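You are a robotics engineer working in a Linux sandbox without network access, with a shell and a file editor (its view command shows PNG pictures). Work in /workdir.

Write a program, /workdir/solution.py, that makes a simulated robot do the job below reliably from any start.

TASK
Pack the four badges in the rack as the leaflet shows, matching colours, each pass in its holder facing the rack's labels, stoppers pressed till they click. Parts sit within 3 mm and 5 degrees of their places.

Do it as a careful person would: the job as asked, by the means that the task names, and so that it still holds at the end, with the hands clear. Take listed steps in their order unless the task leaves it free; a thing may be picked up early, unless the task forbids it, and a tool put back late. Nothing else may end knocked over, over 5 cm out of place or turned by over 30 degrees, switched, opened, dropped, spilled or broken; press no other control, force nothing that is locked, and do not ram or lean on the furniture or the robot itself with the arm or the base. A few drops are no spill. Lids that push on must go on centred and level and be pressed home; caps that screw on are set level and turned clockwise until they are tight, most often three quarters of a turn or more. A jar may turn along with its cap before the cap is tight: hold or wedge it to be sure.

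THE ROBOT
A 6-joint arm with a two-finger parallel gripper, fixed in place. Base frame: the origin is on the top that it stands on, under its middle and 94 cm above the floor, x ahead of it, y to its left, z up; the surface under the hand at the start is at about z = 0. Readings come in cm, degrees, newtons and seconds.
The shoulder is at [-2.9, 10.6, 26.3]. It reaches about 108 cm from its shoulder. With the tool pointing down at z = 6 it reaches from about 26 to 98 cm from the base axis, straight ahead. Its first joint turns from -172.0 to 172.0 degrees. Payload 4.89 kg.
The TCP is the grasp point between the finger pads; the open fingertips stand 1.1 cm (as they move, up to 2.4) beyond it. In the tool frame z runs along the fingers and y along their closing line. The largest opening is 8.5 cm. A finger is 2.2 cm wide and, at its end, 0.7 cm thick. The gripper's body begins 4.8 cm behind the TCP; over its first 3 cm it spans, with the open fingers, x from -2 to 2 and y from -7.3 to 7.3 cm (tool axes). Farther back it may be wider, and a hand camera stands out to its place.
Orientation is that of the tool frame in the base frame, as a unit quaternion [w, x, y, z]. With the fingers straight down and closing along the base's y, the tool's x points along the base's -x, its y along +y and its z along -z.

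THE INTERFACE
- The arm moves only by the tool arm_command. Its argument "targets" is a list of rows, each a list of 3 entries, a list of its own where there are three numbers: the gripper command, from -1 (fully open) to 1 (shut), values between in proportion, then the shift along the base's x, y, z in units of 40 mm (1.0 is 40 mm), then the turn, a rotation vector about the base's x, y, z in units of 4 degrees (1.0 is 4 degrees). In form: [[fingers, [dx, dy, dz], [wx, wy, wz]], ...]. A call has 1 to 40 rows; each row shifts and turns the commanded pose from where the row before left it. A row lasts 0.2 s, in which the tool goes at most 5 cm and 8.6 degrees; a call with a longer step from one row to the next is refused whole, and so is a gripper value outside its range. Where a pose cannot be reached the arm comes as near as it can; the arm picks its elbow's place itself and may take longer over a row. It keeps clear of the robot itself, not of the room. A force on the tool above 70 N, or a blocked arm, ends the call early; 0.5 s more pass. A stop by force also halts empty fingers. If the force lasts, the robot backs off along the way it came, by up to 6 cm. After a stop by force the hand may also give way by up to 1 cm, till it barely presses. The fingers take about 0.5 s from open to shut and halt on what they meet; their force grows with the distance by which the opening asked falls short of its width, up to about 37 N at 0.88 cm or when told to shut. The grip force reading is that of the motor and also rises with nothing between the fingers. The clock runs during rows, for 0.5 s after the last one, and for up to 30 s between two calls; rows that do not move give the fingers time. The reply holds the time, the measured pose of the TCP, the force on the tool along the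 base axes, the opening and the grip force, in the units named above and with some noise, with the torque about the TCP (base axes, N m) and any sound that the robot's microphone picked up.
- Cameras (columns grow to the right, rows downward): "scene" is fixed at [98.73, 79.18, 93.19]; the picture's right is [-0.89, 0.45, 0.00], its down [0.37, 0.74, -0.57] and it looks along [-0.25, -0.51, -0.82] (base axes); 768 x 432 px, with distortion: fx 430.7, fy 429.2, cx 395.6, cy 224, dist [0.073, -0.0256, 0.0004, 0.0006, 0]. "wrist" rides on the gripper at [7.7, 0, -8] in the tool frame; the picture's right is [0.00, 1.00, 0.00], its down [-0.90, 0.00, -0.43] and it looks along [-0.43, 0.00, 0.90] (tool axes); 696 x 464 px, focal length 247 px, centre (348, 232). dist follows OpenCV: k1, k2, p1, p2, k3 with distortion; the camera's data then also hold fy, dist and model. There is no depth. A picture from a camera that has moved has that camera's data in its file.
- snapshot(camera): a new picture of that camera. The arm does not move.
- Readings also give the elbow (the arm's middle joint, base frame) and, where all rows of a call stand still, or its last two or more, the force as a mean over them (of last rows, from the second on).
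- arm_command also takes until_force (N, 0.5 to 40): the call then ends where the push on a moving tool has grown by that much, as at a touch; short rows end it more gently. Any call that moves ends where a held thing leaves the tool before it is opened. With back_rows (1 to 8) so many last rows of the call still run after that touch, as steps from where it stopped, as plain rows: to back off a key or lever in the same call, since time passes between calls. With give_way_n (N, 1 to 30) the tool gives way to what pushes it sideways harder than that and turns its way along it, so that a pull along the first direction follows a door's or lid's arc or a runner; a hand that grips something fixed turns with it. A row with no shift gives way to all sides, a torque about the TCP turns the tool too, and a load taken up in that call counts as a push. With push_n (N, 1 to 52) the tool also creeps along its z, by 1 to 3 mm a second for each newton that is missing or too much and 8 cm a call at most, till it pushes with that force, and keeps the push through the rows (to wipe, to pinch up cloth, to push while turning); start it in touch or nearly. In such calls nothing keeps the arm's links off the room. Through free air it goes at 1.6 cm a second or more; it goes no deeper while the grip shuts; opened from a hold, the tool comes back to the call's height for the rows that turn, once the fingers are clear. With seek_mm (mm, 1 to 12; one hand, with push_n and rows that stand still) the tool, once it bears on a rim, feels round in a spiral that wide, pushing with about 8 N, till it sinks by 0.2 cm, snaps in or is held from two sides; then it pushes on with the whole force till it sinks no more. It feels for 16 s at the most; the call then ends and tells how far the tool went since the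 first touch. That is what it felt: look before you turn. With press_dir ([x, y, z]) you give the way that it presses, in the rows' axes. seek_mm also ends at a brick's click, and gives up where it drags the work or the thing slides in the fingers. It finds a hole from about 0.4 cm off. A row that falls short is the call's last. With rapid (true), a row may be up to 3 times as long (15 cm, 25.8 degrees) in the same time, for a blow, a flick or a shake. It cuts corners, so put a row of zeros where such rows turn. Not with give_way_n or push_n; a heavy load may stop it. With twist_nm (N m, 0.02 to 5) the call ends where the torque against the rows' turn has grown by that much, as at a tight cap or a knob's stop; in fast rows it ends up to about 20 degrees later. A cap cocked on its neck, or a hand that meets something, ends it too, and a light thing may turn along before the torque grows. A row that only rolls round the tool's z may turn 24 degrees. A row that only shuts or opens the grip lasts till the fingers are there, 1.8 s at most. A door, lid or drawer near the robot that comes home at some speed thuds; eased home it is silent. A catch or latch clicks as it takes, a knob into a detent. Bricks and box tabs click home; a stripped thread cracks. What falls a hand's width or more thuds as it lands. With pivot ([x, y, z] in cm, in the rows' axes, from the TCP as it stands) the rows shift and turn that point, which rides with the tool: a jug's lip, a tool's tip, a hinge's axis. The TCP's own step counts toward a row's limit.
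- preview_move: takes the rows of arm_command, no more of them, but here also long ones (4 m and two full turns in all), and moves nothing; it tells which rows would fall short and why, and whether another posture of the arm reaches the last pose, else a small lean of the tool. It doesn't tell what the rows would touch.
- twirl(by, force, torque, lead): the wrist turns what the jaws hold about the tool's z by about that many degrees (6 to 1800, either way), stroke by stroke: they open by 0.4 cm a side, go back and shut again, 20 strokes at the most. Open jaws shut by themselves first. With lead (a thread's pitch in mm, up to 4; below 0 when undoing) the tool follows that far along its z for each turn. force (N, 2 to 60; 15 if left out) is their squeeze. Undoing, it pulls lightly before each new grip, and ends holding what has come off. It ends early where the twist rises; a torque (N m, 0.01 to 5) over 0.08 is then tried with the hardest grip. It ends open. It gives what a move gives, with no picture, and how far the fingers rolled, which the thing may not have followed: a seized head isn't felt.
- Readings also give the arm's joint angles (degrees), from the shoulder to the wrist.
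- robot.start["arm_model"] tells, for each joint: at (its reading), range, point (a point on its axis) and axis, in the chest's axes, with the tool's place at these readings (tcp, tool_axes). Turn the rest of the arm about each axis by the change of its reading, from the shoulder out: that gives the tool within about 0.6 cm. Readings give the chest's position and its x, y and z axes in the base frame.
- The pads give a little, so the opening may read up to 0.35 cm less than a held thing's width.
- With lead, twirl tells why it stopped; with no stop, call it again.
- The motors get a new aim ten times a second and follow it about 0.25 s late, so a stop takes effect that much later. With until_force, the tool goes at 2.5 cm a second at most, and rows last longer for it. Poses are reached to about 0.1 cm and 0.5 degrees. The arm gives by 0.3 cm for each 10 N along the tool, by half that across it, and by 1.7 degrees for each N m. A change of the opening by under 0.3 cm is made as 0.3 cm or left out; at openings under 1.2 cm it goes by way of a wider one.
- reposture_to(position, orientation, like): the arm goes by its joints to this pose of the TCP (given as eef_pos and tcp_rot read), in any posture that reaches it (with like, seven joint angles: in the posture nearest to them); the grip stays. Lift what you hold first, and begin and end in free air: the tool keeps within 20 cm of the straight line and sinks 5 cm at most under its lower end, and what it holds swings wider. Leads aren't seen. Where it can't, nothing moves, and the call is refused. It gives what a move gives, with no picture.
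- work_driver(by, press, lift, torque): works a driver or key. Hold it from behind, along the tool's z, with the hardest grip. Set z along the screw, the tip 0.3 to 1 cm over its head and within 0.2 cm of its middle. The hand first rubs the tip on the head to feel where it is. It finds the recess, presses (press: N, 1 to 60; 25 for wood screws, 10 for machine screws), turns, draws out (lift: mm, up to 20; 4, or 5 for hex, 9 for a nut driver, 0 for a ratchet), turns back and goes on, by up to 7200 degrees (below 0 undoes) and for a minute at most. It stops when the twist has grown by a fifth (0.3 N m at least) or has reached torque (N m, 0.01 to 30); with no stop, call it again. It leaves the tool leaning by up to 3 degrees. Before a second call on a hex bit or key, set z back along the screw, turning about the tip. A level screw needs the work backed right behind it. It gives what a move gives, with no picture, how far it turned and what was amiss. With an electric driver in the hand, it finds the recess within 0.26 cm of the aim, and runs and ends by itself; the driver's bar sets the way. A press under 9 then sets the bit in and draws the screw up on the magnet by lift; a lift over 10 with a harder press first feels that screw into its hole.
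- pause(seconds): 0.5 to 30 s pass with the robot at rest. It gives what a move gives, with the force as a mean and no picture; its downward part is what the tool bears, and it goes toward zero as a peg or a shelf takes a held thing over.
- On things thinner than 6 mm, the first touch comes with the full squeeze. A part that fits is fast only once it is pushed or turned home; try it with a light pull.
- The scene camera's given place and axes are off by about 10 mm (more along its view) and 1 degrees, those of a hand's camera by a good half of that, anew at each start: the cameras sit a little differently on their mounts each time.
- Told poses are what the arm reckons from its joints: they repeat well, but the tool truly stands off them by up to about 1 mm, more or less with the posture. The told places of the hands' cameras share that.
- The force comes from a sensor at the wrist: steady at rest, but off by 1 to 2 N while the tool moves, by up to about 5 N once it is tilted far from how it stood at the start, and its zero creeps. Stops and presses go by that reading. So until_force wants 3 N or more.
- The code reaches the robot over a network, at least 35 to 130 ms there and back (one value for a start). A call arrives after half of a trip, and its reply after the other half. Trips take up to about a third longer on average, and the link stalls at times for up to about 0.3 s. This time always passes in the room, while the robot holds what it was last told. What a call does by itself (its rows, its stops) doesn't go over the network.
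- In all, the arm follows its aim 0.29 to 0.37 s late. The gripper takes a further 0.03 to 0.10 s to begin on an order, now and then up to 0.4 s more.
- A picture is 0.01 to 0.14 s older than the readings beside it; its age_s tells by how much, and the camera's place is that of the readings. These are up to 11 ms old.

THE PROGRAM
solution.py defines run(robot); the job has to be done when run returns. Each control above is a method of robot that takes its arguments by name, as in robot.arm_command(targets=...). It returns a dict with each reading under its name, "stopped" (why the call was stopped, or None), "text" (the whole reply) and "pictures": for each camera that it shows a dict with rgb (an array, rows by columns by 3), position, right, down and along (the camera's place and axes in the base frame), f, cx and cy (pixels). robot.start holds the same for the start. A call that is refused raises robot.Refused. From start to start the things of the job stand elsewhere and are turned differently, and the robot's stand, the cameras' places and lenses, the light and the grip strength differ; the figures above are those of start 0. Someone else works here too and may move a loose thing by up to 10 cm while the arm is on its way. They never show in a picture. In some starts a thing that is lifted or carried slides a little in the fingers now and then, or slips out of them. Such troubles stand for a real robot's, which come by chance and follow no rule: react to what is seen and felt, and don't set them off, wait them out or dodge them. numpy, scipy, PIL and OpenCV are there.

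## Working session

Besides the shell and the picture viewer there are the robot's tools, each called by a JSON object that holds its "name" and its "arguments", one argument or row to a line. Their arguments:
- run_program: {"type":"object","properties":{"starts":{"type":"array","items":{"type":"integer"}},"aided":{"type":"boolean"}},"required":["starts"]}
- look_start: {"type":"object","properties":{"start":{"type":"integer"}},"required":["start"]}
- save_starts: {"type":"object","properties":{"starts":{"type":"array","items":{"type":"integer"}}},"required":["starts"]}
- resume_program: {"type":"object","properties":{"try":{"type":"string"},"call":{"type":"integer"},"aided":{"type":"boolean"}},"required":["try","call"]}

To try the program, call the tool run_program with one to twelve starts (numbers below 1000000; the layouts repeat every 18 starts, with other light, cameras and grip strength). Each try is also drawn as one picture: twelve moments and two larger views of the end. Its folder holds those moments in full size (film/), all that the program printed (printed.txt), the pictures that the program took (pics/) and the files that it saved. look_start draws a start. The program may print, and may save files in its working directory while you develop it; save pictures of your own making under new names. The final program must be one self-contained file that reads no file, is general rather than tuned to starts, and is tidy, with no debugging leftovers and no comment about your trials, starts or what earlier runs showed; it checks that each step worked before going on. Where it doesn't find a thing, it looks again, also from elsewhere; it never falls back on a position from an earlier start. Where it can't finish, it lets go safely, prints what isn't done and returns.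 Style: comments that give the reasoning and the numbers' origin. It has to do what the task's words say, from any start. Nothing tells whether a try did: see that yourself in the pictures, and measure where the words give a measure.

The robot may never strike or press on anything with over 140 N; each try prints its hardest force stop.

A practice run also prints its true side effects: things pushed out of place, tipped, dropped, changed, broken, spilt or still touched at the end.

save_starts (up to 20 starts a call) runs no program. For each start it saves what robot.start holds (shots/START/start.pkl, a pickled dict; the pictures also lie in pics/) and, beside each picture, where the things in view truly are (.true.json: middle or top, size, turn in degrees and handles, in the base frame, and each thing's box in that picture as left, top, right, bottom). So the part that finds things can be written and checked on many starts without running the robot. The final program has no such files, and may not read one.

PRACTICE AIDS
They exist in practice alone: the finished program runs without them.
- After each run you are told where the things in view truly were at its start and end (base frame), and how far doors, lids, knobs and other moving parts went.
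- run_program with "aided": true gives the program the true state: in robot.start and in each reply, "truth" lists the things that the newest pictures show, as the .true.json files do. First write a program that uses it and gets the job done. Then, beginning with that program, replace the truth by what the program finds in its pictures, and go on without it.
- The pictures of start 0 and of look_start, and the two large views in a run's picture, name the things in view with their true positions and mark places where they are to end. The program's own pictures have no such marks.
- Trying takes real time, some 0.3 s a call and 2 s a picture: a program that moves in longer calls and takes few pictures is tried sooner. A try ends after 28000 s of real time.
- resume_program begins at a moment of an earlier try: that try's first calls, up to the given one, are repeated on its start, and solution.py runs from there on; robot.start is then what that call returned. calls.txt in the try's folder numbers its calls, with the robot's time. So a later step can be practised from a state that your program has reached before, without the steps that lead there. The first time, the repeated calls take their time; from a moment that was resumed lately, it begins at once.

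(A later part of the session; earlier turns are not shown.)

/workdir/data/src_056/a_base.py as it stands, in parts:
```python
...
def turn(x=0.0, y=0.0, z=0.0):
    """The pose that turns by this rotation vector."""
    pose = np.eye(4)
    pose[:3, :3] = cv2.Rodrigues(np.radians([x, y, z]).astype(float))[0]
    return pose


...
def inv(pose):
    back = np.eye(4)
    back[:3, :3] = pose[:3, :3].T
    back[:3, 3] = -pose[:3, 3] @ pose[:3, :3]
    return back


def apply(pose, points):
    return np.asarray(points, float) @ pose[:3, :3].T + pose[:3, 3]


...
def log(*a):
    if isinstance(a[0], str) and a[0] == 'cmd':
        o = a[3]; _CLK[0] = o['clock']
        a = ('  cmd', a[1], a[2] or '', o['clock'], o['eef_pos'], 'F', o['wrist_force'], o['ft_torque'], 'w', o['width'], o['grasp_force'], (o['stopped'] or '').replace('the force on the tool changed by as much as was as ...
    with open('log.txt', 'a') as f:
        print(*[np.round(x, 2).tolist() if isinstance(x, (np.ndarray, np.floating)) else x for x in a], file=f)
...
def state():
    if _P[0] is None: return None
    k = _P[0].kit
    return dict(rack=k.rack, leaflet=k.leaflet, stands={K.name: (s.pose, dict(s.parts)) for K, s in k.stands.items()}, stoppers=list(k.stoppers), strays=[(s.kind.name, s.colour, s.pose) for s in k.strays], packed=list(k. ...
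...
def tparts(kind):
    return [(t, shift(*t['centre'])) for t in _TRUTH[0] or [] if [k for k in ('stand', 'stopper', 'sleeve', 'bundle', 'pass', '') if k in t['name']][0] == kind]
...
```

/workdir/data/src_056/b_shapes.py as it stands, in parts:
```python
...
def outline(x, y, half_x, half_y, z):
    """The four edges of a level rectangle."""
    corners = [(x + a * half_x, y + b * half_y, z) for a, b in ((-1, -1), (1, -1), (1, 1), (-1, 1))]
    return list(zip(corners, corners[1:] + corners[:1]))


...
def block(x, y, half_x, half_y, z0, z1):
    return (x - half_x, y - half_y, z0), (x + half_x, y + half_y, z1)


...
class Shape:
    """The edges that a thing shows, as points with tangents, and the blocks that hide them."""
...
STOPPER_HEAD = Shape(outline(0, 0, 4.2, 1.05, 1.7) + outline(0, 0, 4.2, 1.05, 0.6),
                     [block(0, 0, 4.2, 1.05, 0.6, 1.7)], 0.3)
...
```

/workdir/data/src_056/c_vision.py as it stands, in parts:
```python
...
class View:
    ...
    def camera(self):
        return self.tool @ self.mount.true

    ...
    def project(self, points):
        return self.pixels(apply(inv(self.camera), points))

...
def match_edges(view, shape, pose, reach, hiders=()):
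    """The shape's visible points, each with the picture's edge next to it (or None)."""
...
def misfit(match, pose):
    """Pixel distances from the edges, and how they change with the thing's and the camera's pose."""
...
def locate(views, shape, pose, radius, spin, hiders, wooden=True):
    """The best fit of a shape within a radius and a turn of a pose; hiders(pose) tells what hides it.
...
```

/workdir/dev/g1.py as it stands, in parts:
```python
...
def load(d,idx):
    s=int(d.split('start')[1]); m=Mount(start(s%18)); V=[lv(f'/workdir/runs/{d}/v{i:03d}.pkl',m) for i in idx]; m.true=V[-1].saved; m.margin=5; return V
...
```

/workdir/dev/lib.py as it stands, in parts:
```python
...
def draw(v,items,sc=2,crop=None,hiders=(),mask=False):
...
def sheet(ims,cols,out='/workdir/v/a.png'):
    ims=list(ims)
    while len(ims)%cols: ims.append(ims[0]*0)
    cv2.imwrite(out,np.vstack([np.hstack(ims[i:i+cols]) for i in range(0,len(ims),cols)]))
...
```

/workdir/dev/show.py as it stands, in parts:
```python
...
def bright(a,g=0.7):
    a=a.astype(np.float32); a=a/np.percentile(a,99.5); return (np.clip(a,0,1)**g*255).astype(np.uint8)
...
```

```bash
cd /workdir; sed -n 1,330p src/c_vision.py; cat dev/g1.py dev/lib.py
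```

```text
# --------------------------------------------------------------------------------- seeing

def finger_tip(opening):
    """How far the fingertips stand beyond the TCP: they swing on 5.7 cm links."""
    return np.sqrt(5.715 ** 2 - (opening / 2 - 0.49) ** 2) - 3.3 + 0.1 * opening / 8.5


def hand_blocks(opening):
    """The gripper in the tool frame: pad, finger, links and palm of each side, and a box opposite the camera."""
    tip, y = finger_tip(opening), opening / 2
    side = [((-1.1, y, tip - 3.75), (1.1, y + 0.7, tip)),
            ((-1.35, y + 0.4, tip - 6.0), (1.35, y + 1.5, tip - 1.3)),
            ((-1.35, y + 0.4, tip - 6.0), (1.35, y + 3.0, tip - 4.0)),
            ((-2.0, y - 0.3, tip - 8.0), (2.0, y + 3.3, tip - 4.9)),
            ((-2.0, 0.0, -9.0), (2.0, 5.8 + 0.3 * y, -4.8))]
    mirrored = [((a[0], -b[1], a[2]), (b[0], -a[1], b[2])) for a, b in side]
    return np.array(side + mirrored + [((-5.4, -1.8, -11.9), (-2.0, 1.8, -8.2))])


def corners_of(low, high):
    return np.array(list(itertools.product(*zip(low, high))))


class Mount:
    """Where the wrist camera sits on the tool: as the robot tells it, and as measured."""

    def __init__(self, start):
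        picture, model = start["pictures"]["wrist"], start["arm_model"]
        tool = pose_of(np.add(model["tcp"], start["chest position"]), model["tool_axes"])
        self.told = inv(tool) @ camera_pose(picture)
        # One reading's turn is rough; the camera's axes on the tool are known to be these.
        self.told[:3, :3] = (turn(y=-25.45) @ turn(z=90))[:3, :3]
        self.true = self.told.copy()
        self.margin = 30                # px kept clear round the gripper until it is calibrated


def camera_pose(picture):
    return pose_of(picture["position"], [picture["right"], picture["down"], picture["along"]])


class View:
    """A wrist picture, with the tool's pose and the opening at which it was taken."""

    def __init__(self, picture, opening, mount):
        self.rgb, self.opening, self.mount = picture["rgb"], opening, mount
        self.tool = camera_pose(picture) @ inv(mount.told)
        self.f = picture["f"]
        self.centre = np.array([picture["cx"], picture["cy"]]) - 0.5    # pixel middles are whole
        # The square root evens out the grain between light and dark.
        self.image = cv2.GaussianBlur(np.sqrt(self.rgb.astype(np.float32) + 4), (0, 0), 0.6)
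        rows = cv2.blur(self.image, (1, 5))
        self.grain = float(np.median(np.linalg.norm(np.diff(rows[::3], axis=1), axis=2)))
        self._free = None

    @property
    def camera(self):
        return self.tool @ self.mount.true

    def pixels(self, in_camera):
        return in_camera[..., :2] / np.maximum(in_camera[..., 2:], 0.5) * self.f + self.centre

    def project(self, points):
        return self.pixels(apply(inv(self.camera), points))

    @property
    def free(self):
        """1 where the picture shows the room and not the gripper."""
        if self._free is None or self._free[0] != self.mount.margin:
            mask = np.zeros(self.rgb.shape[:2], np.uint8)
            for low, high in hand_blocks(self.opening):
                uv = self.pixels(apply(inv(self.mount.true), corners_of(low, high)))
                cv2.fillConvexPoly(mask, cv2.convexHull(np.round(uv).astype(np.int32)), 1)
            mask = cv2.distanceTransform(1 - mask, cv2.DIST_L2, 3) > self.mount.margin
            mask[:4] = mask[-4:] = mask[:, :4] = mask[:, -4:] = False
            self._free = self.mount.margin, mask.astype(np.uint8)
        return self._free[1]

    def in_sight(self, points, hiders):
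        """Which points are hidden from the camera by none of the (pose, blocks)."""
        seen = np.ones(len(points), bool)
        for pose, blocks in hiders:
            if len(blocks) and seen.any():
                back = inv(pose)
                seen[seen] = ~blocked(apply(back, points[seen]), apply(back, self.camera[:3, 3]), blocks)
        return seen

    def shows(self, points, hiders=()):
        """Which points lie in the picture, hidden neither by the gripper nor by the hiders."""
        in_camera = apply(inv(self.camera), points)
        u, v = np.round(self.pixels(in_camera)).astype(int).T
        rows, columns = self.free.shape
        seen = (in_camera[:, 2] > 2) & (self.free[v.clip(0, rows - 1), u.clip(0, columns - 1)] > 0)
        seen[seen] = self.in_sight(points[seen], hiders)
        return seen

    def colours(self, points):
        return sample(self.image, self.project(points)[None])[0] ** 2

    def white(self):
        """The table's colour: that of the picture's lighter part."""
        colours = self.image[::4, ::4][self.free[::4, ::4] > 0] ** 2
        return np.median(colours[colours.sum(1) >= np.percentile(colours.sum(1), 50)], 0)

    def edges(self):
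        """Each pixel's edge as its strength, 0 to 1, times the cosine and sine of twice its direction."""
        edges = doubled_slopes(self.image, 0.05 + self.grain)
        return cv2.GaussianBlur(np.dstack([edges.real, edges.imag]), (0, 0), 1.0) * self.free[..., None]

    def wood(self):
        """0 to 1.  Wood's log(red / green) lies about 0.2 above that of the table and the floor."""
        warm = cv2.GaussianBlur(2 * np.log(self.image[..., 0] / self.image[..., 1]), (0, 0), 1)
        return np.clip((warm - np.median(warm[self.free > 0]) - 0.06) / 0.07, 0, 1)

    def by_wood(self):
        return cv2.dilate(self.wood, np.ones((5, 5)))


def sample(image, uv, how=cv2.INTER_LINEAR):
    uv = uv.astype(np.float32)
    return cv2.remap(image, uv[..., 0], uv[..., 1], how, borderMode=cv2.BORDER_REPLICATE)


def doubled_slopes(image, faint):
    """exp(2i * direction) of the image's slope, fading out where that is under faint."""
    slope = cv2.Sobel(image, -1, 1, 0, scale=1 / 8) + 1j * cv2.Sobel(image, -1, 0, 1, scale=1 / 8)
    doubled = (slope ** 2).sum(2)
    return doubled / (np.abs(doubled) + faint ** 2)


def blocked(points, eye, blocks):
    """Whether the sight lines from the points to the eye pass through any of the blocks."""
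    rays = eye - points
    rays[np.abs(rays) < 1e-9] = 1e-9
    blocks = np.asarray(blocks, float)
    a = (blocks[:, 0] + 0.03 - points[:, None]) / rays[:, None]
    b = (blocks[:, 1] - 0.03 - points[:, None]) / rays[:, None]
    enter, leave = np.minimum(a, b).max(2), np.maximum(a, b).min(2)
    return ((leave > enter) & (leave > 0) & (enter < 1)).any(1)


def nearest_edges(view, uv, tangent, reach):
    """For each pixel the normal, the way along it to the likeliest edge, and a weight, 0 to 1."""
    normal = np.c_[-tangent[:, 1], tangent[:, 0]]
    steps = np.arange(-reach - 1, reach + 1.01, 0.5)
    across = uv[:, None] + normal[:, None] * steps[:, None]
    profile = sum(sample(view.image, across + k * tangent[:, None], cv2.INTER_CUBIC) for k in range(-2, 3)) / 5
    slope, steps = np.linalg.norm(profile[:, 2:] - profile[:, :-2], axis=2), steps[1:-1]
    middle = slope[:, 1:-1]
    merit = middle * np.exp(-0.5 * (steps[1:-1] / (0.6 * reach)) ** 2)
    merit *= (middle >= slope[:, 2:]) & (middle > slope[:, :-2])
    row, best = np.arange(len(uv)), merit.argmax(1) + 1
    a, b, c = (slope[row, best + k] for k in (-1, 0, 1))
    offset = steps[best] + 0.25 * (a - c) / np.minimum(a - 2 * b + c, -1e-6)
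    weight = np.clip((b - 2 * view.grain) / (0.15 + 2 * view.grain), 0, 1) * (merit.max(1) > 0)
    return normal, np.where(weight > 0, offset, 0), weight


Match = collections.namedtuple("Match", "view points tangents normal edge weight")


def match_edges(view, shape, pose, reach, hiders=()):
    """The shape's visible points, each with the picture's edge next to it (or None)."""
    points = apply(pose, shape.points)
    uv = view.project(points)
    along = view.project(points + 0.1 * shape.tangents @ pose[:3, :3].T) - uv
    length = np.linalg.norm(along, axis=1)
    seen = view.shows(points, [(pose, shape.blocks), *hiders]) & (length > 0.1)
    if not seen.any():
        return None
    normal, offset, weight = nearest_edges(view, uv[seen], along[seen] / length[seen, None], reach)
    return Match(view, shape.points[seen], shape.tangents[seen], normal, uv[seen] + normal * offset[:, None], weight)


def misfit(match, pose):
    """Pixel distances from the edges, and how they change with the thing's and the camera's pose."""
    view, points, _, normal, edge, _ = match
    to_camera = inv(view.camera) @ pose
    c = apply(to_camera, points)
    pull = np.c_[normal, -(normal * c[:, :2]).sum(1) / c[:, 2]] * (view.f / c[:, 2:])
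    own, degree = pull @ to_camera[:3, :3], np.pi / 180
    slopes = np.c_[own, np.cross(points, own) * degree, -pull, np.cross(pull, c) * degree]
    return ((view.pixels(c) - edge) * normal).sum(1), slopes


def settle(matches, pose, doubt, spread, moved):
    """Robust Gauss-Newton steps on the pose and, with twelve doubts, on the camera's mount too.

    doubt holds how unsure the first guess is (cm and degrees, in the thing's axes; 0 is fixed),
    spread the pixel distance at which an edge counts half, moved the corrections so far.
    """
    free = np.flatnonzero(doubt)
    stiffness = 1 / np.asarray(doubt, float)[free] ** 2
    for _ in range(3):
        errors, slopes = (np.concatenate(part) for part in zip(*(misfit(m, pose) for m in matches)))
        weight = np.concatenate([m.weight for m in matches]) / (1 + (errors / spread) ** 2)
        slopes, change = slopes[:, free], np.zeros(12)
        change[free] = -np.linalg.solve(slopes.T @ (slopes * weight[:, None]) + np.diag(stiffness),
                                        slopes.T @ (weight * errors) + stiffness * moved[free])
        moved += change
        pose = pose @ shift(*change[:3]) @ turn(*change[3:6])
        if len(doubt) > 6:
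            mount = matches[0].view.mount
            mount.true = mount.true @ shift(*change[6:9]) @ turn(*change[9:])
    return pose


ON_TABLE = (1.0, 1.0, 0, 0, 0, 5.0)     # doubts of a thing that can only slide and turn
CALIBRATION = ON_TABLE + (0.3,) * 6     # the same, and those of the camera's mount
NEAR, FAR = (3.5, 4), (13, 24)          # cm and degrees to search: for a thing left alone, and one that was moved
FOUND, SURE = 0.4, 0.55                 # the least support of a fit: where a thing is expected, and anywhere


class Fit:
    """A shape's pose refined on the edges in some views.

    support is the share of its visible points that lie on an edge: the lesser of the shares
    along and across it, since a thing that has slid along itself still matches its long edges.
    """

    def __init__(self, views, shape, pose, doubt=ON_TABLE, reaches=(3, 2, 2), hiders=()):
        self.pose, self.support, self.matches, self.hits = pose, 0.0, [], []
        moved = np.zeros(12)
        for reach in reaches:
            matches = [m for m in (match_edges(v, shape, self.pose, reach, hiders) for v in views) if m]
            if not matches:
                return
            self.pose = settle(matches, self.pose, doubt, 0.2 * reach, moved)
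        self.matches, self.hits = matches, [m.weight * (np.abs(misfit(m, self.pose)[0]) < 1) for m in matches]
        along = np.concatenate([np.abs(m.tangents[:, 0]) > 0.7 for m in matches])
        self.support = min(np.concatenate(self.hits)[part].sum() / max(part.sum(), 6) for part in (along, ~along))

    def evidence(self, wooden=True):
        """How many more points lie on an edge, and by wood, than the third or so that do so by chance.

        The few edges across count fourfold: they alone tell a rack from one that is a wall or a pocket off.
        """
        total = 0.0
        for match, hits in zip(self.matches, self.hits):
            wood = sample(match.view.by_wood, match.edge[None])[0] if wooden else 1
            total += (hits * wood - 0.35) @ np.where(np.abs(match.tangents[:, 0]) > 0.7, 1, 4)
        return total


def edge_field(views, origin, cell, size, z, wooden, hiders):
    """The edges in the level plane z as a map: strength times exp(2i * direction)."""
    y, x = np.mgrid[:size[0], :size[1]]
    grid = np.dstack([origin[0] + cell * x, origin[1] + cell * y, np.full(size, z)])
    field, total = np.zeros(size, np.complex64), np.full(size, 1e-9, np.float32)
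    for view in views:
        uv = view.project(grid)
        coarse = grid[::4, ::4]
        seen = view.shows(coarse.reshape(-1, 3), hiders).reshape(coarse.shape[:2])
        if not seen.any():
            continue
        seen = np.repeat(np.repeat(seen, 4, 0), 4, 1)[:size[0], :size[1]] & (sample(view.free, uv) > 0)
        distance = np.linalg.norm(grid - view.camera[:3, 3], axis=2)
        blur = 0.4 * cell * view.f / distance[seen].min(initial=100)
        image = sample(cv2.GaussianBlur(view.image, (0, 0), blur), uv)
        edges = doubled_slopes(image, 0.4 if wooden else 0.12)
        if wooden:
            edges *= sample(view.by_wood, uv)
        weight = seen * (50 / distance) ** 3
        field += edges * weight
        total += weight
    return field / total


def search(views, shape, centre, radius, yaws, count, cell=0.4, wooden=False, hiders=(), showing=()):
    """The likeliest poses of a shape on the table, by correlating its level edges with the views'.

    showing tells for each view which of the shape's points it would show, where that is known.
    """
    points, tangents = shape.points, shape.tangents
    extent = np.linalg.norm(points[:, :2], axis=1).max()
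    size = (cv2.getOptimalDFTSize(int(2 * (radius + extent) / cell) + 2),) * 2
    origin = np.asarray(centre[:2]) - cell * (size[0] // 2)
    heights = np.where(np.abs(tangents[:, 2]) < 1e-6, points[:, 2].round(2), np.nan)
    groups = [([view], seen) for view, seen in zip(views, showing)] or [(views, True)]
    layers = [(seen & (heights == z), fft.fft2(edge_field(group, origin, cell, size, z, wooden, hiders)))
              for group, seen in groups for z in np.unique(heights[heights >= 0])]
    best, best_yaw = np.full(size, -1.0), np.zeros(size)
    for yaw in yaws:
        column, row = np.round(apply(turn(z=yaw), points)[:, :2] / cell).astype(int).T
        normal = -((tangents[:, 0] + 1j * tangents[:, 1]) * np.exp(1j * np.radians(yaw))) ** 2
        product = 0
        for here, spectrum in layers:
            stencil = np.zeros(size, np.complex64)
            np.add.at(stencil, (row[here], column[here]), normal[here])
            product = product + spectrum * fft.fft2(stencil).conj()
        score = fft.ifft2(product).real / max(sum(here.sum() for here, _ in layers), 1)
        best_yaw[score > best] = yaw
        best = np.maximum(best, score)
    y, x = np.mgrid[:size[0], :size[1]] * cell + origin[::-1, None, None]
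    best[np.hypot(x - centre[0], y - centre[1]) > radius] = -1
    found = []
    for _ in range(count):
        at = np.unravel_index(best.argmax(), size)
        found.append((best[at], flat(x[at], y[at], best_yaw[at])))
        best[np.hypot(x - x[at], y - y[at]) < (3 * cell if showing else 2.0)] = -1
    return found


def locate(views, shape, pose, radius, spin, hiders, wooden=True):
    """The best fit of a shape within a radius and a turn of a pose; hiders(pose) tells what hides it.

    Edges side by side trap a fit that starts 0.3 cm off, so it starts from several likely places,
    and again from all round the best of them.
    """
    def best(guesses, *fits):
        return max([*fits, *(Fit(views, shape, guess, hiders=hiders(guess)) for guess in guesses)],
                   key=lambda fit: fit.evidence(wooden) * (0.5 + fit.support))

    cell = 0.15 if radius < 5 else 0.3
    yaws = yaw_of(pose) + np.arange(-spin, spin + 0.1, 6 * cell)
    showing = [view.in_sight(apply(pose, shape.points), [(pose, shape.blocks), *hiders(pose)]) for view in views]
    likely = search(views, shape, pose[:2, 3], radius, yaws, 6, cell, wooden, showing=showing)
    fit = best([pose] + [guess for _, guess in likely])
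    for hop in (0.5, 0.25):
        fit = best((fit.pose @ shift(x, y) for x, y in itertools.product((0, -hop, hop), repeat=2)), fit)
    return fit


def relocate(views, shape, pose, hiders):
    """The best fit of a wooden shape that is only roughly known, or that someone may have moved."""
    return locate(views, shape, locate(views, shape, pose, *FAR, hiders).pose, *NEAR, hiders)
from fl import *
def episodes(run):
    """(dir, views, truth of the stray, state) for each track_down"""
    out=[]
    for d in sorted(glob.glob(f'/workdir/runs/{run}*')):
        d=d.split('/')[-1]; cur=None
        for l in open(f'/workdir/runs/{d}/log.txt'):
            if l.startswith('look'):
                w=l.split()
                if w[2]=='track':
                    if cur is None or cur['new']: cur=dict(d=d,kind=w[3],v=[],fits=[],new=False); out.append(cur)
                    cur['v'].append(int(w[1]))
                else: cur=None
            elif l.startswith('! tracked') and cur:
                w=l.split(); n=int(w[2]); vec=[np.array(ast.literal_eval(x)) for x in re.findall(r'\[.*?\]',l)]
                if cur['fits'] and n<=cur['fits'][-1][0]:
                    old=cur; cur=dict(d=d,kind=old['kind'],v=old['v'][-n:],fits=[],new=False); old['v']=old['v'][:-n]; out.append(cur)
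                cur['fits'].append((n,float(w[3]),*vec))
    return out
def load(d,idx):
    s=int(d.split('start')[1]); m=Mount(start(s%18)); V=[lv(f'/workdir/runs/{d}/v{i:03d}.pkl',m) for i in idx]; m.true=V[-1].saved; m.margin=5; return V
def fitpose(e,k=-1):
    n,mer,c,z,y=e['fits'][k]; K={K.name:K for K in STEPS}[e['kind']]; return pose_of(c,[np.cross(y,z),y,z])@shift(z=-K.size[2]/2)
if __name__=='__main__':
    E=episodes('035')
    for i,e in enumerate(E): print(i,e['d'],e['v'][:1],len(e['v']),[(f[0],f[1]) for f in e['fits']])
import sys,pickle,json,glob,time
sys.path.insert(0,'/workdir'); sys.path.insert(0,'/workdir/dev')
import build
exec(compile(build.build(),'sol','exec'))
from show import bright,mont,img
np.set_printoptions(precision=2,suppress=True,linewidth=200)
def start(s): return pickle.load(open(f'/workdir/shots/{s}/start.pkl','rb'))
def truth(s): return json.load(open(f'/workdir/shots/{s}/pics/000_scene.true.json'))['things']
def ldv(f,m,w=None):
    o=pickle.load(open(f,'rb')); return View(o['pictures']['wrist'],o.get('width',8.5) if w is None else w,m)
def draw(v,items,sc=2,crop=None,hiders=(),mask=False):
    im=cv2.resize(bright(v.rgb[:,:,::-1]),None,fx=sc,fy=sc,interpolation=cv2.INTER_CUBIC)
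    for shape,pose in items:
        P=apply(pose,shape.points); P=P[v.shows(P,[(pose,shape.blocks),*hiders])]
        for q in (v.project(P)+0.5)*sc-0.5: cv2.circle(im,(int(round(q[0]*16)),int(round(q[1]*16))),14,(255,0,255),-1,cv2.LINE_AA,4)
    if mask:
        c,_=cv2.findContours(cv2.resize(v.free,None,fx=sc,fy=sc,interpolation=0),cv2.RETR_LIST,cv2.CHAIN_APPROX_SIMPLE); cv2.drawContours(im,c,-1,(0,255,0),1)
    if crop: im=im[int(crop[1]*sc):int(crop[3]*sc),int(crop[0]*sc):int(crop[2]*sc)]
    return im
def sheet(ims,cols,out='/workdir/v/a.png'):
    ims=list(ims)
    while len(ims)%cols: ims.append(ims[0]*0)
    cv2.imwrite(out,np.vstack([np.hstack(ims[i:i+cols]) for i in range(0,len(ims),cols)]))
def xyy(T): return np.array([T[0,3],T[1,3],yaw_of(T)])
def mount4():
    m=Mount(start(4)); _a=np.radians(25.45)
    m.true=m.told@turn(-0.259,0.655,0.139); m.true[:3,3]+=[-0.517,-0.179,-0.78]; m.margin=4; return m
def lv(f,m):
    o=pickle.load(open(f,'rb')); p=dict(o['picture']); p['rgb']=cv2.imdecode(p['rgb'],1)
    v=View(p,o['width'],m); v.truth=o['truth']; v.tag=o['tag']; v.saved=o['mount']; v.state=o.get('state'); return v
def views(d,m): return [lv(f,m) for f in sorted(glob.glob(f'/workdir/{d}/v[0-9]*.pkl'))]
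def dm(m): 
    e=inv(m.told)@m.true; return np.r_[e[:3,3],Rotation.from_matrix(e[:3,:3]).as_rotvec(degrees=True)]
def tparts(T,kind):
    out=[]
    for t in T:
        k=[k for k in ('stopper','sleeve','bundle','pass') if k in t['name']][0]
        if k==kind: out.append(shift(t['centre'][0],t['centre'][1],t['foot_top_z'][0])@turn(z=t['yaw']+180))
    return out
def tstand(s,kind):
    T=tparts(truth(s),kind); c=T[0].copy(); c[:3,3]=np.mean([t[:3,3] for t in T],0); c[2,3]=0; return c
def err(a,b):
    e=xyy(inv(b)@a); e[2]=(e[2]+90)%180-90; return e

class NoArm: pass
def kit_of(v):
    s=v.state; k=Kit(NoArm()); k.arm.mount=v.mount; k.rack,k.leaflet,k.stoppers,k.packed,k.labels=s['rack'],s['leaflet'],s['stoppers'],s['packed'],s['labels']
    for K in STEPS[:3]:
        if K.name in s['stands']: k.stands[K]=Stand(K,s['stands'][K.name][0]); k.stands[K].parts=s['stands'][K.name][1]
    return k
def run_views(d):
    s=int(d.split('start')[1]); f=sorted(glob.glob(f'/workdir/runs/{d}/v[0-9]*.pkl')); m=Mount(start(s%18)); V=[lv(x,m) for x in f]
    m.true=V[-1].saved; m.margin=5; return V
_kit_of=kit_of
def kit_of(v,strays=False):
    k=_kit_of(v)
    if strays:
        for n,c,p in v.state.get('strays',[]): s=Stray({K.name:K for K in STEPS}[n],c); s.pose=p; k.strays.append(s)
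    return k
```

```bash
cd /workdir/dev; grep -n -A3 "look 112 " ../runs/057_start207/log.txt | cut -c1-200; cat > r20.py <<'E'
from g1 import *
ims=[]
for d,i in [('057_start207',112),('056_start173',72),('056_start174',121),('057_start187',88)]:
    v,w=load(d,[i,i+1]); T=min(tparts(v.truth,'stopper'),key=lambda t:np.linalg.norm(t[:2,3]-v.tool[:2,3]))
    P=min(v.state['stoppers'],key=lambda t:np.linalg.norm(t[:2,3]-v.tool[:2,3]))
    fit=locate([v],STOPPER_HEAD,P,1.5,10,lambda _:[],wooden=False)
    print(d,v.tag,err(fit.pose,T),fit.support)
    ims.append(draw(v,[],3,(248,60,448,340))); ims.append(draw(v,[(STOPPER_HEAD,fit.pose)],3,(248,60,448,340)))
sheet([cv2.resize(i,None,fx=.7,fy=.7,interpolation=cv2.INTER_AREA) for i in ims],4)
E
python r20.py
```

```text
1060:look 112 hover [75.52, 2.49, 7.09]
1061-stopper check [-0.17, 0.03, 0.11] 0.66
1062-TRUE to take sleeve stopper off [0.25, 0.02, 0.05] yaw 0.2 tilt 0 [0.0, 1.7]
1063-  cmd 2  1034.9 [75.42, 2.46, 6.67] F [-0.4, -0.3, 0.5] [0.06, -0.07, 0.02] w 3.96 0.1  
057_start207 hover [-0.27 -0.   -0.16] 0.6596407209123883
056_start173 hover [0.12 0.03 0.06] 0.6647298903692336
056_start174 hover [-0.17 -0.01 -0.1 ] 1.0
057_start187 hover [-0.18  0.07 -0.26] 0.9523809523809523
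```

View /workdir/v/a.png

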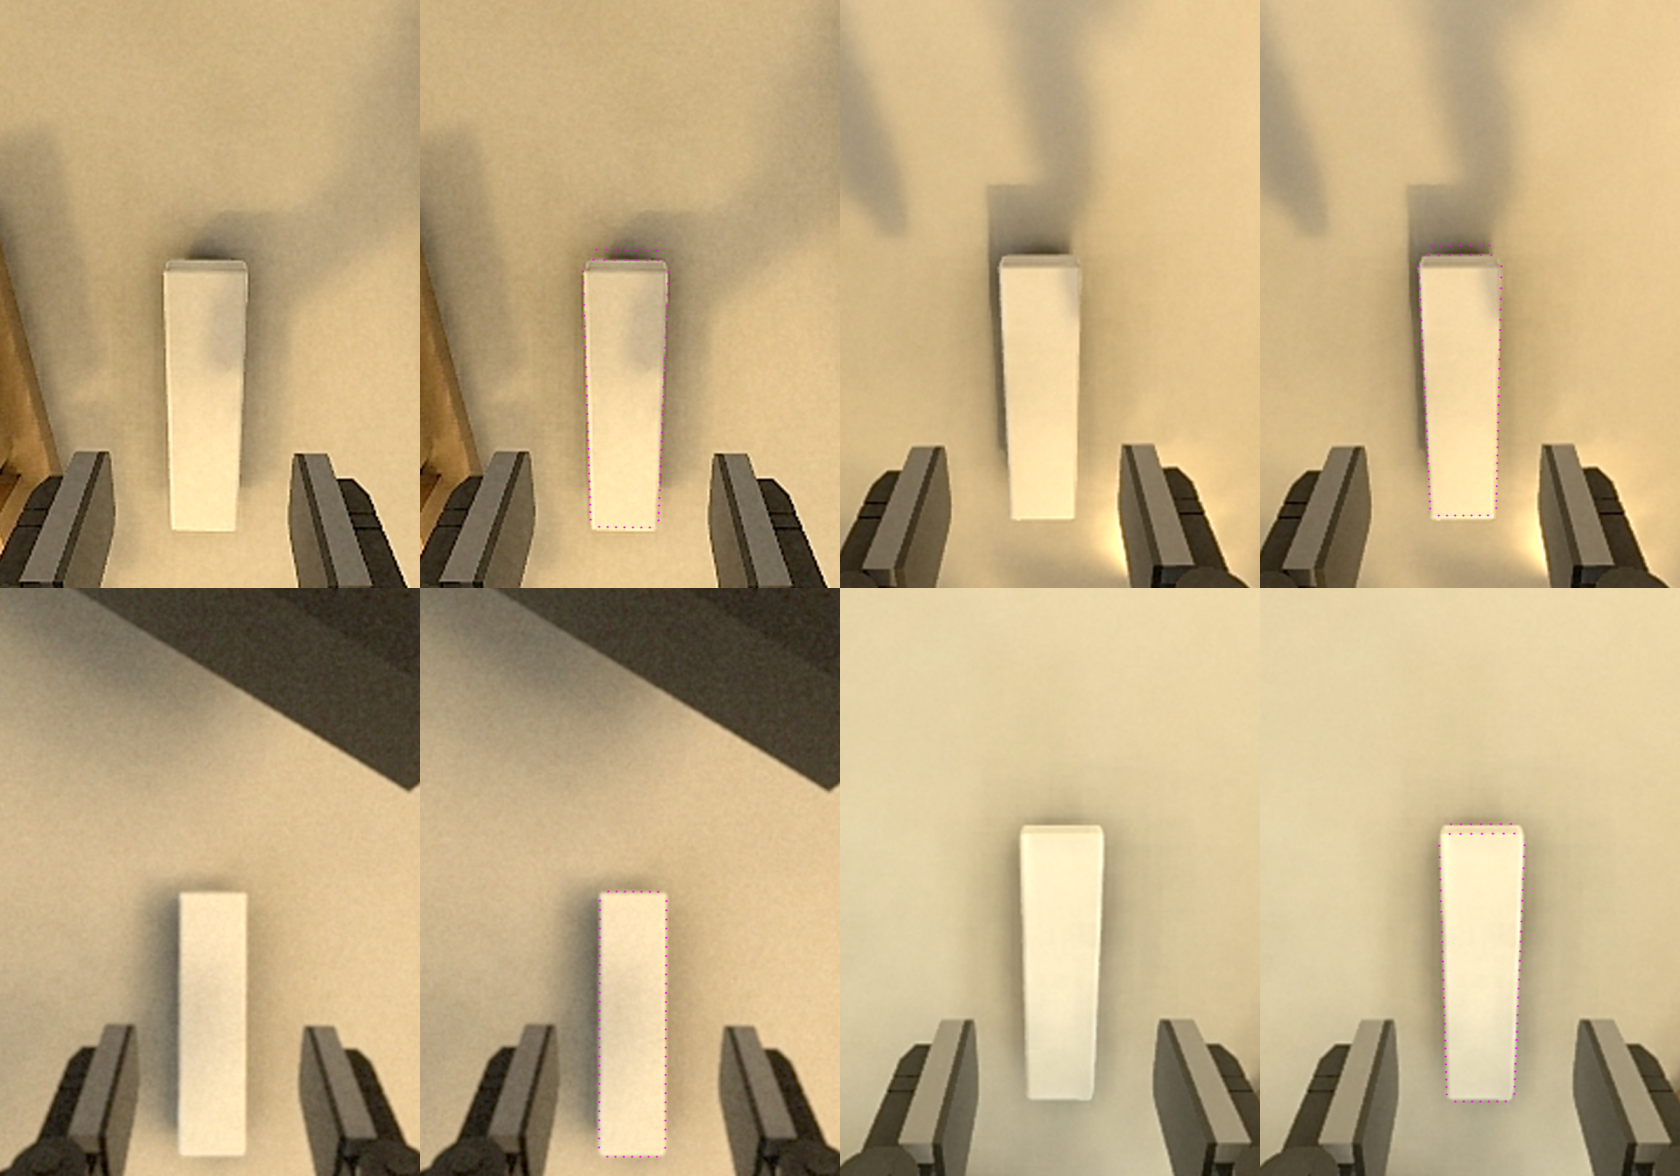

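```bash
cd /workdir/dev; cat > r20.py <<'E'
from g1 import *
ims=[]
for d,i in [('057_start207',112),('056_start173',72),('057_start207',108),('057_start187',88)]:
    v,w=load(d,[i,i+1]); T=min(tparts(v.truth,'stopper'),key=lambda t:np.linalg.norm(t[:2,3]-v.tool[:2,3]))
    P=min(v.state['stoppers'],key=lambda t:np.linalg.norm(t[:2,3]-v.tool[:2,3]))
    fit=locate([v],STOPPER_HEAD,P,1.5,10,lambda _:[],wooden=False)
    print(d,v.tag,err(fit.pose,T),fit.support, apply(inv(T),v.camera[:3,3]))
    e=max([apply(T,(x,0,1.7)) for x in(-4.2,4.2)],key=lambda p:-np.linalg.norm(p-v.camera[:3,3])); u=v.project(e[None])[0].round()
    c=(u[0]-28,u[1]-20,u[0]+28,u[1]+14)
    ims+= [draw(v,[],9,c),draw(v,[(STOPPER_HEAD,fit.pose)],9,c),draw(v,[(STOPPER_HEAD,T)],9,c)]
sheet(ims,3)
E
python r20.py
```

```text
057_start207 hover [-0.27 -0.   -0.16] 0.6596407209123883 [-7.52  0.22 14.22]
056_start173 hover [0.12 0.03 0.06] 0.6647298903692336 [ 7.44 -0.17 14.67]
057_start207 hover [0.04 0.04 0.29] 0.6666666666666666 [-7.46  0.18 14.22]
057_start187 hover [-0.18  0.07 -0.26] 0.9523809523809523 [ 6.94  0.36 14.32]
```

View /workdir/v/a.png

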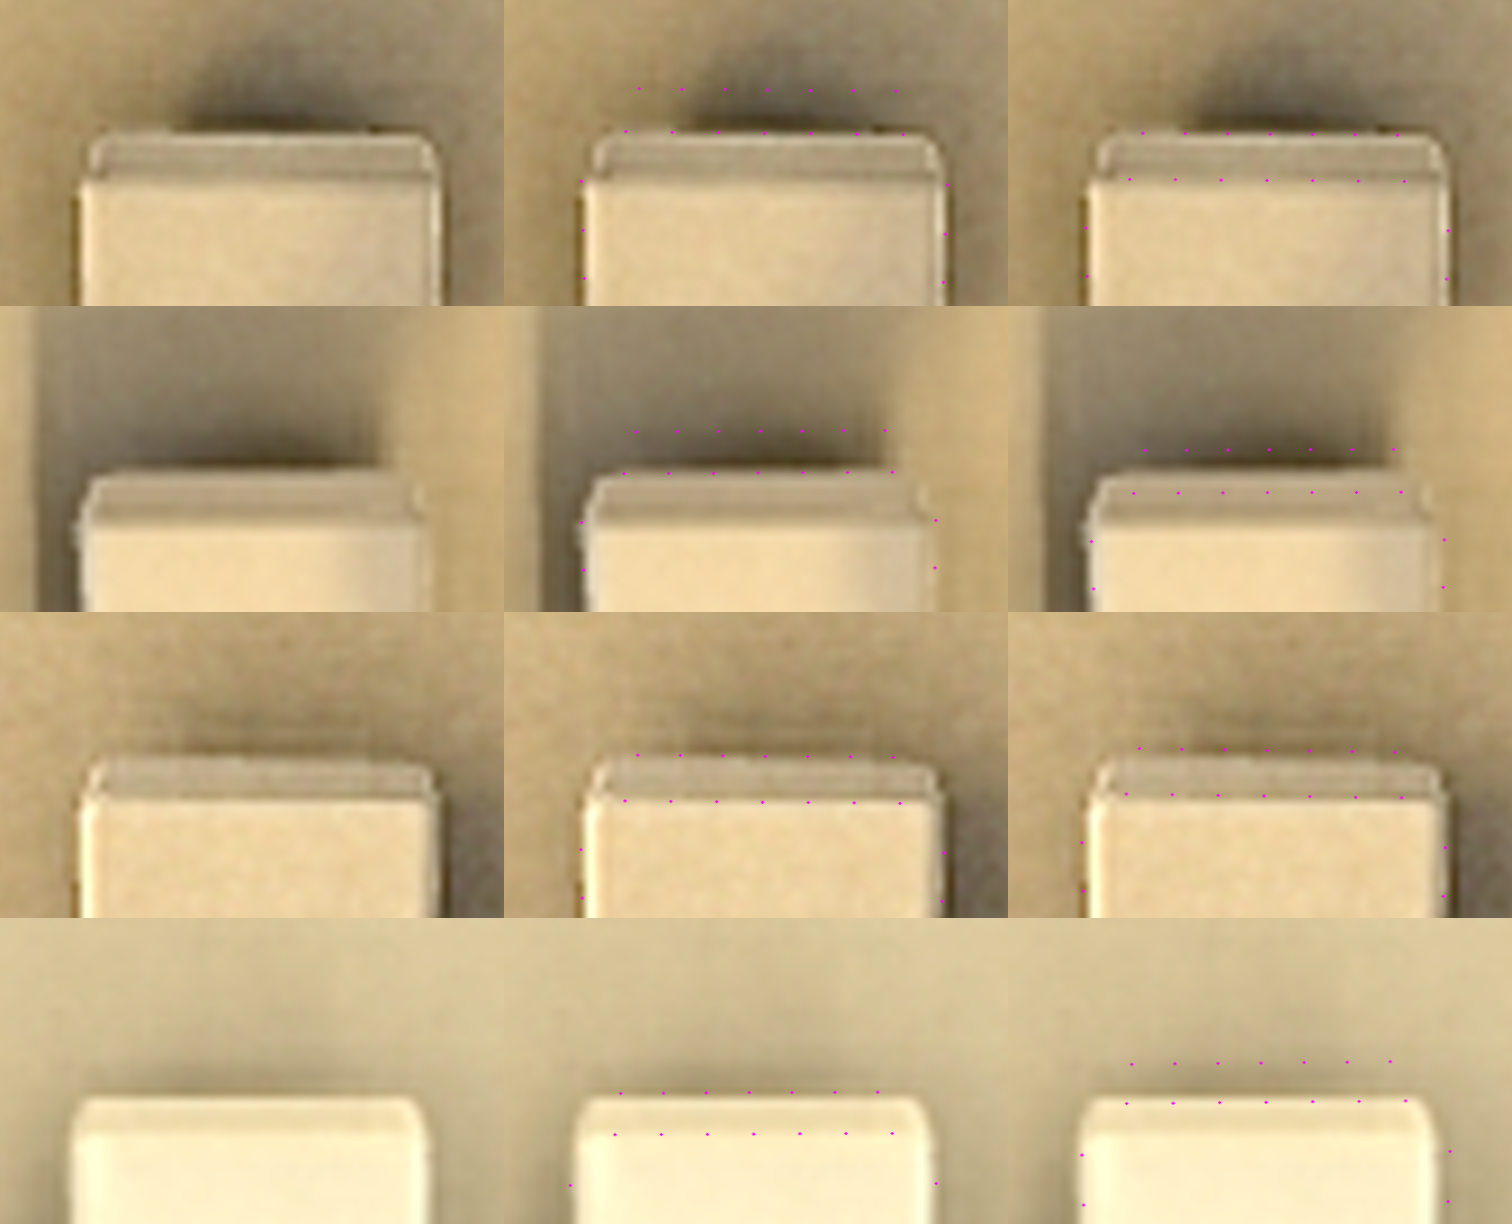

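```bash
cd /workdir/dev; cat > r21.py <<'E'
from g1 import *
D=[]
for f in sorted(glob.glob('/workdir/runs/05[3-7]*/log.txt')+glob.glob('/workdir/runs/04[4-9]*/log.txt')):
    d=f.split('/')[-2]; L=open(f).read().splitlines()
    for a,b in zip(L,L[1:]):
        if a.startswith('look ') and b.startswith('stopper check') and float(b.split()[-1])>.4: D.append((d,int(a.split()[1])))
print(len(D)); out=[]
for d,i in D:
    v,=load(d,[i]); S=tparts(v.truth or [],'stopper')
    if not S or not v.state['stoppers']: continue
    T=min(S,key=lambda t:np.linalg.norm(t[:2,3]-v.tool[:2,3])); P=min(v.state['stoppers'],key=lambda t:np.linalg.norm(t[:2,3]-T[:2,3]))
    if np.linalg.norm(P[:2,3]-T[:2,3])>1.5: continue
    if apply(inv(T),v.camera[:3,3])[0]<0: T=T@turn(z=180)
    out.append((d,i,T,P))
pickle.dump(out,open('stop.pkl','wb')); print(len(out))
E
python r21.py; cat > r22.py <<'E'
from g1 import *
out=pickle.load(open('stop.pkl','rb')); R=[]
for d,i,T,P in out:
    v,=load(d,[i])
    fit=locate([v],STOPPER_HEAD,P,1.5,10,lambda _:[],wooden=False); F=fit.pose
    if apply(inv(F),v.camera[:3,3])[0]<0: F=F@turn(z=180)
    m=match_edges(v,STOPPER_HEAD,F,3); r,sl=misfit(m,F); res=[]
    for x,z in((4.2,.6),(4.2,1.7),(-4.2,1.7)):
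        k=(abs(m.points[:,0]-x)<.01)&(abs(m.points[:,2]-z)<.01)
        res.append(np.median(-r[k]/sl[k,0]) if k.any() else np.nan)
    R.append([err(F,T)[0],fit.support,*res,*apply(inv(T),v.camera[:3,3])[[0,2]]])
    if abs(R[-1][0])>.13 or fit.support<.75: print(d,i,np.round(R[-1],2))
R=np.array(R); print(np.nanmean(R,0).round(3),np.nanmedian(R,0).round(3),np.nanstd(R,0).round(3))
E
time python r22.py
```

```text
210Traceback (most recent call last):
  File "/workdir/dev/r21.py", line 9, in <module>
    v,=load(d,[i]); S=tparts(v.truth or [],'stopper')
                      ~~~~~~^^^^^^^^^^^^^^^^^^^^^^^^^
  File "/workdir/dev/lib.py", line 37, in tparts
    k=[k for k in ('stopper','sleeve','bundle','pass') if k in t['name']][0]
      ~~~~~~~~~~~~~~~~~~~~~~~~~~~~~~~~~~~~~~~~~~~~~~~~~~~~~~~~~~~~~~~~~~~^^^
IndexError: list index out of range
Traceback (most recent call last):
  File "/workdir/dev/r22.py", line 2, in <module>
    out=pickle.load(open('stop.pkl','rb')); R=[]
                    ~~~~^^^^^^^^^^^^^^^^^
FileNotFoundError: [Errno 2] No such file or directory: 'stop.pkl'

real	0m0.343s
user	0m0.471s
sys	0m0.037s
```

```bash
cd /workdir/dev; sed -i "s/S=tparts(v.truth or \[\],'stopper')/S=tparts([t for t in v.truth or [] if 'stopper' in t['name']],'stopper')/" r21.py; python r21.py; time python r22.py
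```

```text
210
210
044_start109 71 [ 0.22  0.57  0.02 -0.   -0.17  7.51 14.79]
044_start109 79 [ 0.03  0.67 -0.   -0.    0.1   7.52 14.73]
044_start109 83 [ 0.02  0.67  0.01 -0.01  0.11  9.18 13.5 ]
044_start111 79 [-0.07  0.67 -0.   -0.04  0.07  6.32 11.92]
044_start111 81 [-0.02  0.67  0.01 -0.05  0.08  6.08 11.94]
044_start111 83 [-0.03  0.69  0.   -0.05  0.05  5.87 11.95]
044_start111 85 [ 0.03  0.5    nan -0.01  0.08  1.77 17.61]
044_start116 67 [ 0.54  0.71  0.05  0.   -0.02  7.38 15.37]
044_start116 71 [ 0.41  0.87  0.02  0.   -0.07  7.29 15.25]
044_start116 75 [ 0.51  0.77 -0.05  0.01 -0.03  7.45 15.29]
044_start116 79 [ 0.47  0.73  0.01  0.01 -0.04  7.4  15.32]
044_start119 75 [-0.08  0.68 -0.02  0.01  0.1   7.59 15.73]
054_start128 4 [-0.07  0.67  0.01 -0.02  0.11  8.16 15.72]
055_start142 77 [-0.03  0.62  0.01 -0.04  0.11  8.03 15.39]
055_start142 81 [-0.    0.67  0.   -0.    0.11  8.06 15.34]
055_start142 85 [ 0.01  0.67  0.01 -0.02  0.12  8.09 15.38]
055_start143 98 [-0.06  0.67  0.01 -0.04  0.1   7.12 15.15]
055_start143 102 [ 0.13  1.   -0.05  0.    0.02  7.22 15.11]
055_start146 80 [ 0.26  0.67  0.01 -0.   -0.15  7.73 14.92]
055_start146 84 [ 0.01  0.67 -0.04  0.01  0.11  7.66 14.93]
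055_start149 81 [-0.04  0.67 -0.01 -0.    0.11  7.82 15.31]
055_start158 91 [ 0.13  0.98   nan -0.01  0.04  1.99 18.93]
055_start163 75 [ 0.    0.67  0.01 -0.02  0.09  7.87 14.87]
055_start166 71 [-0.13  0.91 -0.02  0.    0.04  7.03 14.25]
056_start167 77 [ 0.    0.67 -0.01  0.01  0.11  8.65 13.83]
056_start167 85 [-0.07  0.67  0.   -0.01  0.12  7.79 14.44]
056_start168 80 [-0.05  0.67  0.01 -0.01  0.13  7.88 14.32]
056_start172 80 [-0.04  0.67  0.   -0.06  0.06  6.81 14.38]
056_start173 72 [ 0.12  0.66 -0.01  0.01 -0.15  7.44 14.67]
056_start173 76 [-0.05  0.67 -0.03  0.    0.1   7.57 14.59]
056_start173 80 [-0.07  0.62  0.01 -0.04  0.1   7.54 14.54]
056_start174 117 [-0.14  0.95  0.   -0.01  0.04  7.59 15.29]
056_start174 121 [-0.17  1.     nan -0.03  0.03  2.42 18.1 ]
056_start176 74 [-0.13  0.9   0.01 -0.01  0.09  7.78 15.48]
056_start176 78 [ 0.17  0.93   nan -0.01  0.07  2.02 18.6 ]
056_start178 87 [-0.    0.69  0.01 -0.01  0.1   8.34 15.13]
056_start178 91 [ 0.02  0.66 -0.   -0.    0.1   8.11 15.02]
056_start179 82 [ 0.07  0.71 -0.01  0.    0.1   7.51 14.53]
056_start183 79 [-0.09  0.67  0.   -0.05  0.01  5.82 12.23]
056_start183 81 [ 0.    0.68  0.01 -0.06  0.03  6.1  12.3 ]
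056_start183 83 [-0.03  0.66  0.01 -0.06  0.01  5.97 12.28]
056_start189 129 [-0.04  0.67  0.01 -0.02  0.13  8.38 15.72]
057_start175 83 [-0.04  0.71  0.01 -0.03  0.09  7.42 14.33]
057_start180 75 [ 0.02  0.67 -0.01 -0.    0.1   8.16 14.75]
057_start184 68 [-0.15  0.96 -0.04  0.    0.04  7.19 14.16]
057_start184 71 [-0.21  0.93 -0.03  0.    0.04  7.06 14.22]
057_start184 96 [-0.16  1.   -0.03  0.    0.02  7.15 14.27]
057_start185 77 [-0.07  0.67 -0.02  0.01  0.12  8.93 15.07]
057_start187 73 [-0.06  0.67 -0.02  0.01  0.11  7.18 14.34]
057_start187 77 [-0.1   0.67 -0.02  0.01  0.11  7.11 14.32]
057_start187 85 [-0.07  0.7  -0.03  0.01  0.12 12.78  9.11]
057_start187 88 [-0.18  0.95 -0.03  0.    0.08  6.94 14.32]
057_start196 74 [ 0.2   0.82  0.01  0.   -0.07  6.75 14.31]
057_start196 78 [ 0.09  0.64 -0.04  0.02 -0.08  6.67 14.27]
057_start196 82 [ 0.18  0.81 -0.02  0.01 -0.06  6.81 14.31]
057_start201 82 [-0.03  0.73 -0.   -0.04  0.06  6.19 12.65]
057_start201 84 [-0.    0.7   0.02 -0.06  0.07  6.18 12.63]
057_start201 86 [-0.04  0.61  0.01 -0.06  0.06  6.1  12.56]
057_start201 88 [-0.02  0.67  0.06 -0.02  0.08  5.88 12.64]
057_start207 100 [ 0.12  0.72 -0.13 -0.13 -0.    7.52 14.22]
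057_start207 104 [-0.06  0.71  0.01 -0.03  0.09  7.39 14.25]
057_start207 108 [-0.04  0.67 -0.01  0.01  0.11  7.46 14.22]
057_start207 112 [ 0.27  0.66  0.03 -0.   -0.15  7.52 14.22]
[ 0.    0.87 -0.01 -0.01  0.06  7.49 14.79] [-0.01  0.91 -0.01 -0.    0.07  7.7  14.84] [0.1  0.13 0.02 0.02 0.05 1.62 1.3 ]
real	0m20.673s
user	0m20.679s
sys	0m0.188s
```

```bash
cd /workdir/dev; grep -n "STOPPER_HEAD" ../src/*.py; cat > r23.py <<'E'
from g1 import *
out=[o for o in pickle.load(open('stop.pkl','rb')) if o[0]!='044_start116']; V=[load(d,[i])[0] for d,i,_,_ in out]
for hx,hy in ((4.2,1.05),(4.17,1.05),(4.15,1.05),(4.15,1.02),(4.13,1.02)):
    S=Shape(outline(0, 0, hx, hy, 1.7) + outline(0, 0, hx, hy, 0.6),[block(0, 0, hx, hy, 0.6, 1.7)], 0.3); R=[]
    for (d,i,T,P),v in zip(out,V):
        fit=locate([v],S,P,1.5,10,lambda _:[],wooden=False); F=fit.pose
        if apply(inv(F),v.camera[:3,3])[0]<0: F=F@turn(z=180)
        m=match_edges(v,S,F,3); r,sl=misfit(m,F); res=[]
        for x,z in((hx,.6),(hx,1.7),(-hx,1.7)):
            k=(abs(m.points[:,0]-x)<.01)&(abs(m.points[:,2]-z)<.01)
            res.append(np.median(-r[k]/sl[k,0]) if k.any() else np.nan)
        for y in (hy,-hy):
            k=(abs(m.points[:,1]-y)<.01)&(abs(m.points[:,2]-1.7)<.01); res.append(np.median(-r[k]/sl[k,1]) if k.any() else np.nan)
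        R.append([*err(F,T),fit.support,*res])
        if abs(R[-1][0])>.16 and hx<4.2: print('   ',d,i,np.round(R[-1],2))
    R=np.array(R); print(hx,hy,np.nanmean(R,0).round(3).tolist(),np.nanstd(R,0).round(3).tolist(),(R[:,3]<.75).sum(),(abs(R[:,0])>.16).sum())
E
time python r23.py
```

```text
../src/b_shapes.py:118:STOPPER_HEAD = Shape(outline(0, 0, 4.2, 1.05, 1.7) + outline(0, 0, 4.2, 1.05, 0.6),
../src/f_kit.py:388:        for score, pose in search(views, STOPPER_HEAD, near[:2, 3], radius, range(0, 180, 5), 30, 0.35, hiders=hiders):
../src/f_kit.py:389:            fit = Fit(views, STOPPER_HEAD, pose, hiders=hiders)
../src/g_pack.py:528:        fit = locate([view], STOPPER_HEAD, pose, 1.5, 10, lambda _: kit.hiders(), wooden=False)
4.2 1.05 [-0.008, -0.012, -0.048, 0.875, -0.014, -0.009, 0.06, -0.01, 0.012] [0.07, 0.057, 0.338, 0.129, 0.023, 0.02, 0.046, 0.009, 0.01] 46 10
    056_start174 121 [-0.17 -0.01 -0.1   1.     nan  0.   -0.    0.01 -0.01]
    056_start176 78 [ 0.2   0.04 -0.37  0.98   nan -0.01  0.01 -0.01  0.01]
    057_start184 71 [-0.19  0.06  0.53  0.93 -0.01  0.02 -0.01 -0.    0.  ]
4.17 1.05 [0.007, -0.011, -0.044, 0.944, -0.007, -0.003, 0.015, -0.011, 0.011] [0.06, 0.056, 0.336, 0.078, 0.02, 0.024, 0.027, 0.013, 0.015] 12 3
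    055_start143 102 [ 0.34  0.07 -0.08  0.91 -0.02  0.01 -0.24 -0.01  0.01]
    056_start174 121 [-0.17 -0.01 -0.1   1.     nan  0.02 -0.02  0.01 -0.01]
    056_start176 78 [ 0.2   0.04 -0.37  0.98   nan  0.01 -0.01 -0.01  0.01]
    057_start184 71 [-0.18  0.06  0.53  0.93 -0.    0.03 -0.04 -0.01  0.  ]
4.15 1.05 [0.016, -0.011, -0.037, 0.948, 0.004, 0.006, -0.013, -0.011, 0.011] [0.063, 0.057, 0.342, 0.075, 0.02, 0.022, 0.027, 0.014, 0.016] 10 4
    056_start174 121 [-0.17 -0.03  0.04  0.78   nan  0.02 -0.02  0.07 -0.01]
    056_start176 78 [ 0.2   0.03 -0.42  1.     nan  0.01 -0.01  0.03 -0.01]
    057_start184 71 [-0.18  0.04  0.58  0.96 -0.    0.03 -0.04  0.04 -0.01]
4.15 1.02 [0.015, -0.012, -0.028, 0.962, 0.004, 0.006, -0.013, 0.018, -0.018] [0.059, 0.058, 0.391, 0.084, 0.02, 0.022, 0.021, 0.013, 0.012] 13 3
    044_start119 82 [ 0.16  0.02  0.26  0.63 -0.    0.01 -0.1   0.02 -0.02]
    056_start174 121 [-0.19 -0.03  0.02  0.76   nan  0.06 -0.02  0.07 -0.01]
    056_start176 78 [ 0.22  0.03 -0.43  1.     nan  0.01 -0.05  0.03 -0.01]
    056_start183 79 [-0.21  0.09 -0.13  0.62 -0.04  0.13  0.05 -0.11 -0.17]
    057_start184 71 [-0.16  0.04  0.49  0.93 -0.01  0.03 -0.08  0.04 -0.01]
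4.13 1.02 [0.027, -0.011, -0.027, 0.935, 0.011, 0.014, -0.044, 0.018, -0.018] [0.063, 0.058, 0.389, 0.112, 0.023, 0.022, 0.028, 0.015, 0.015] 25 5
real	1m27.325s
user	1m26.698s
sys	0m0.784s
```

```bash
cd /workdir/dev; python - <<'E'
from g1 import *
ims=[cv2.resize(bright(cv2.imread(f'/workdir/runs/058_start214/pics/{n}_wrist.png'))[40:464,228:468],None,fx=1.6,fy=1.6) for n in ('414','420','429','435')]
sheet(ims,4)
E
```

```text
(no output)
```

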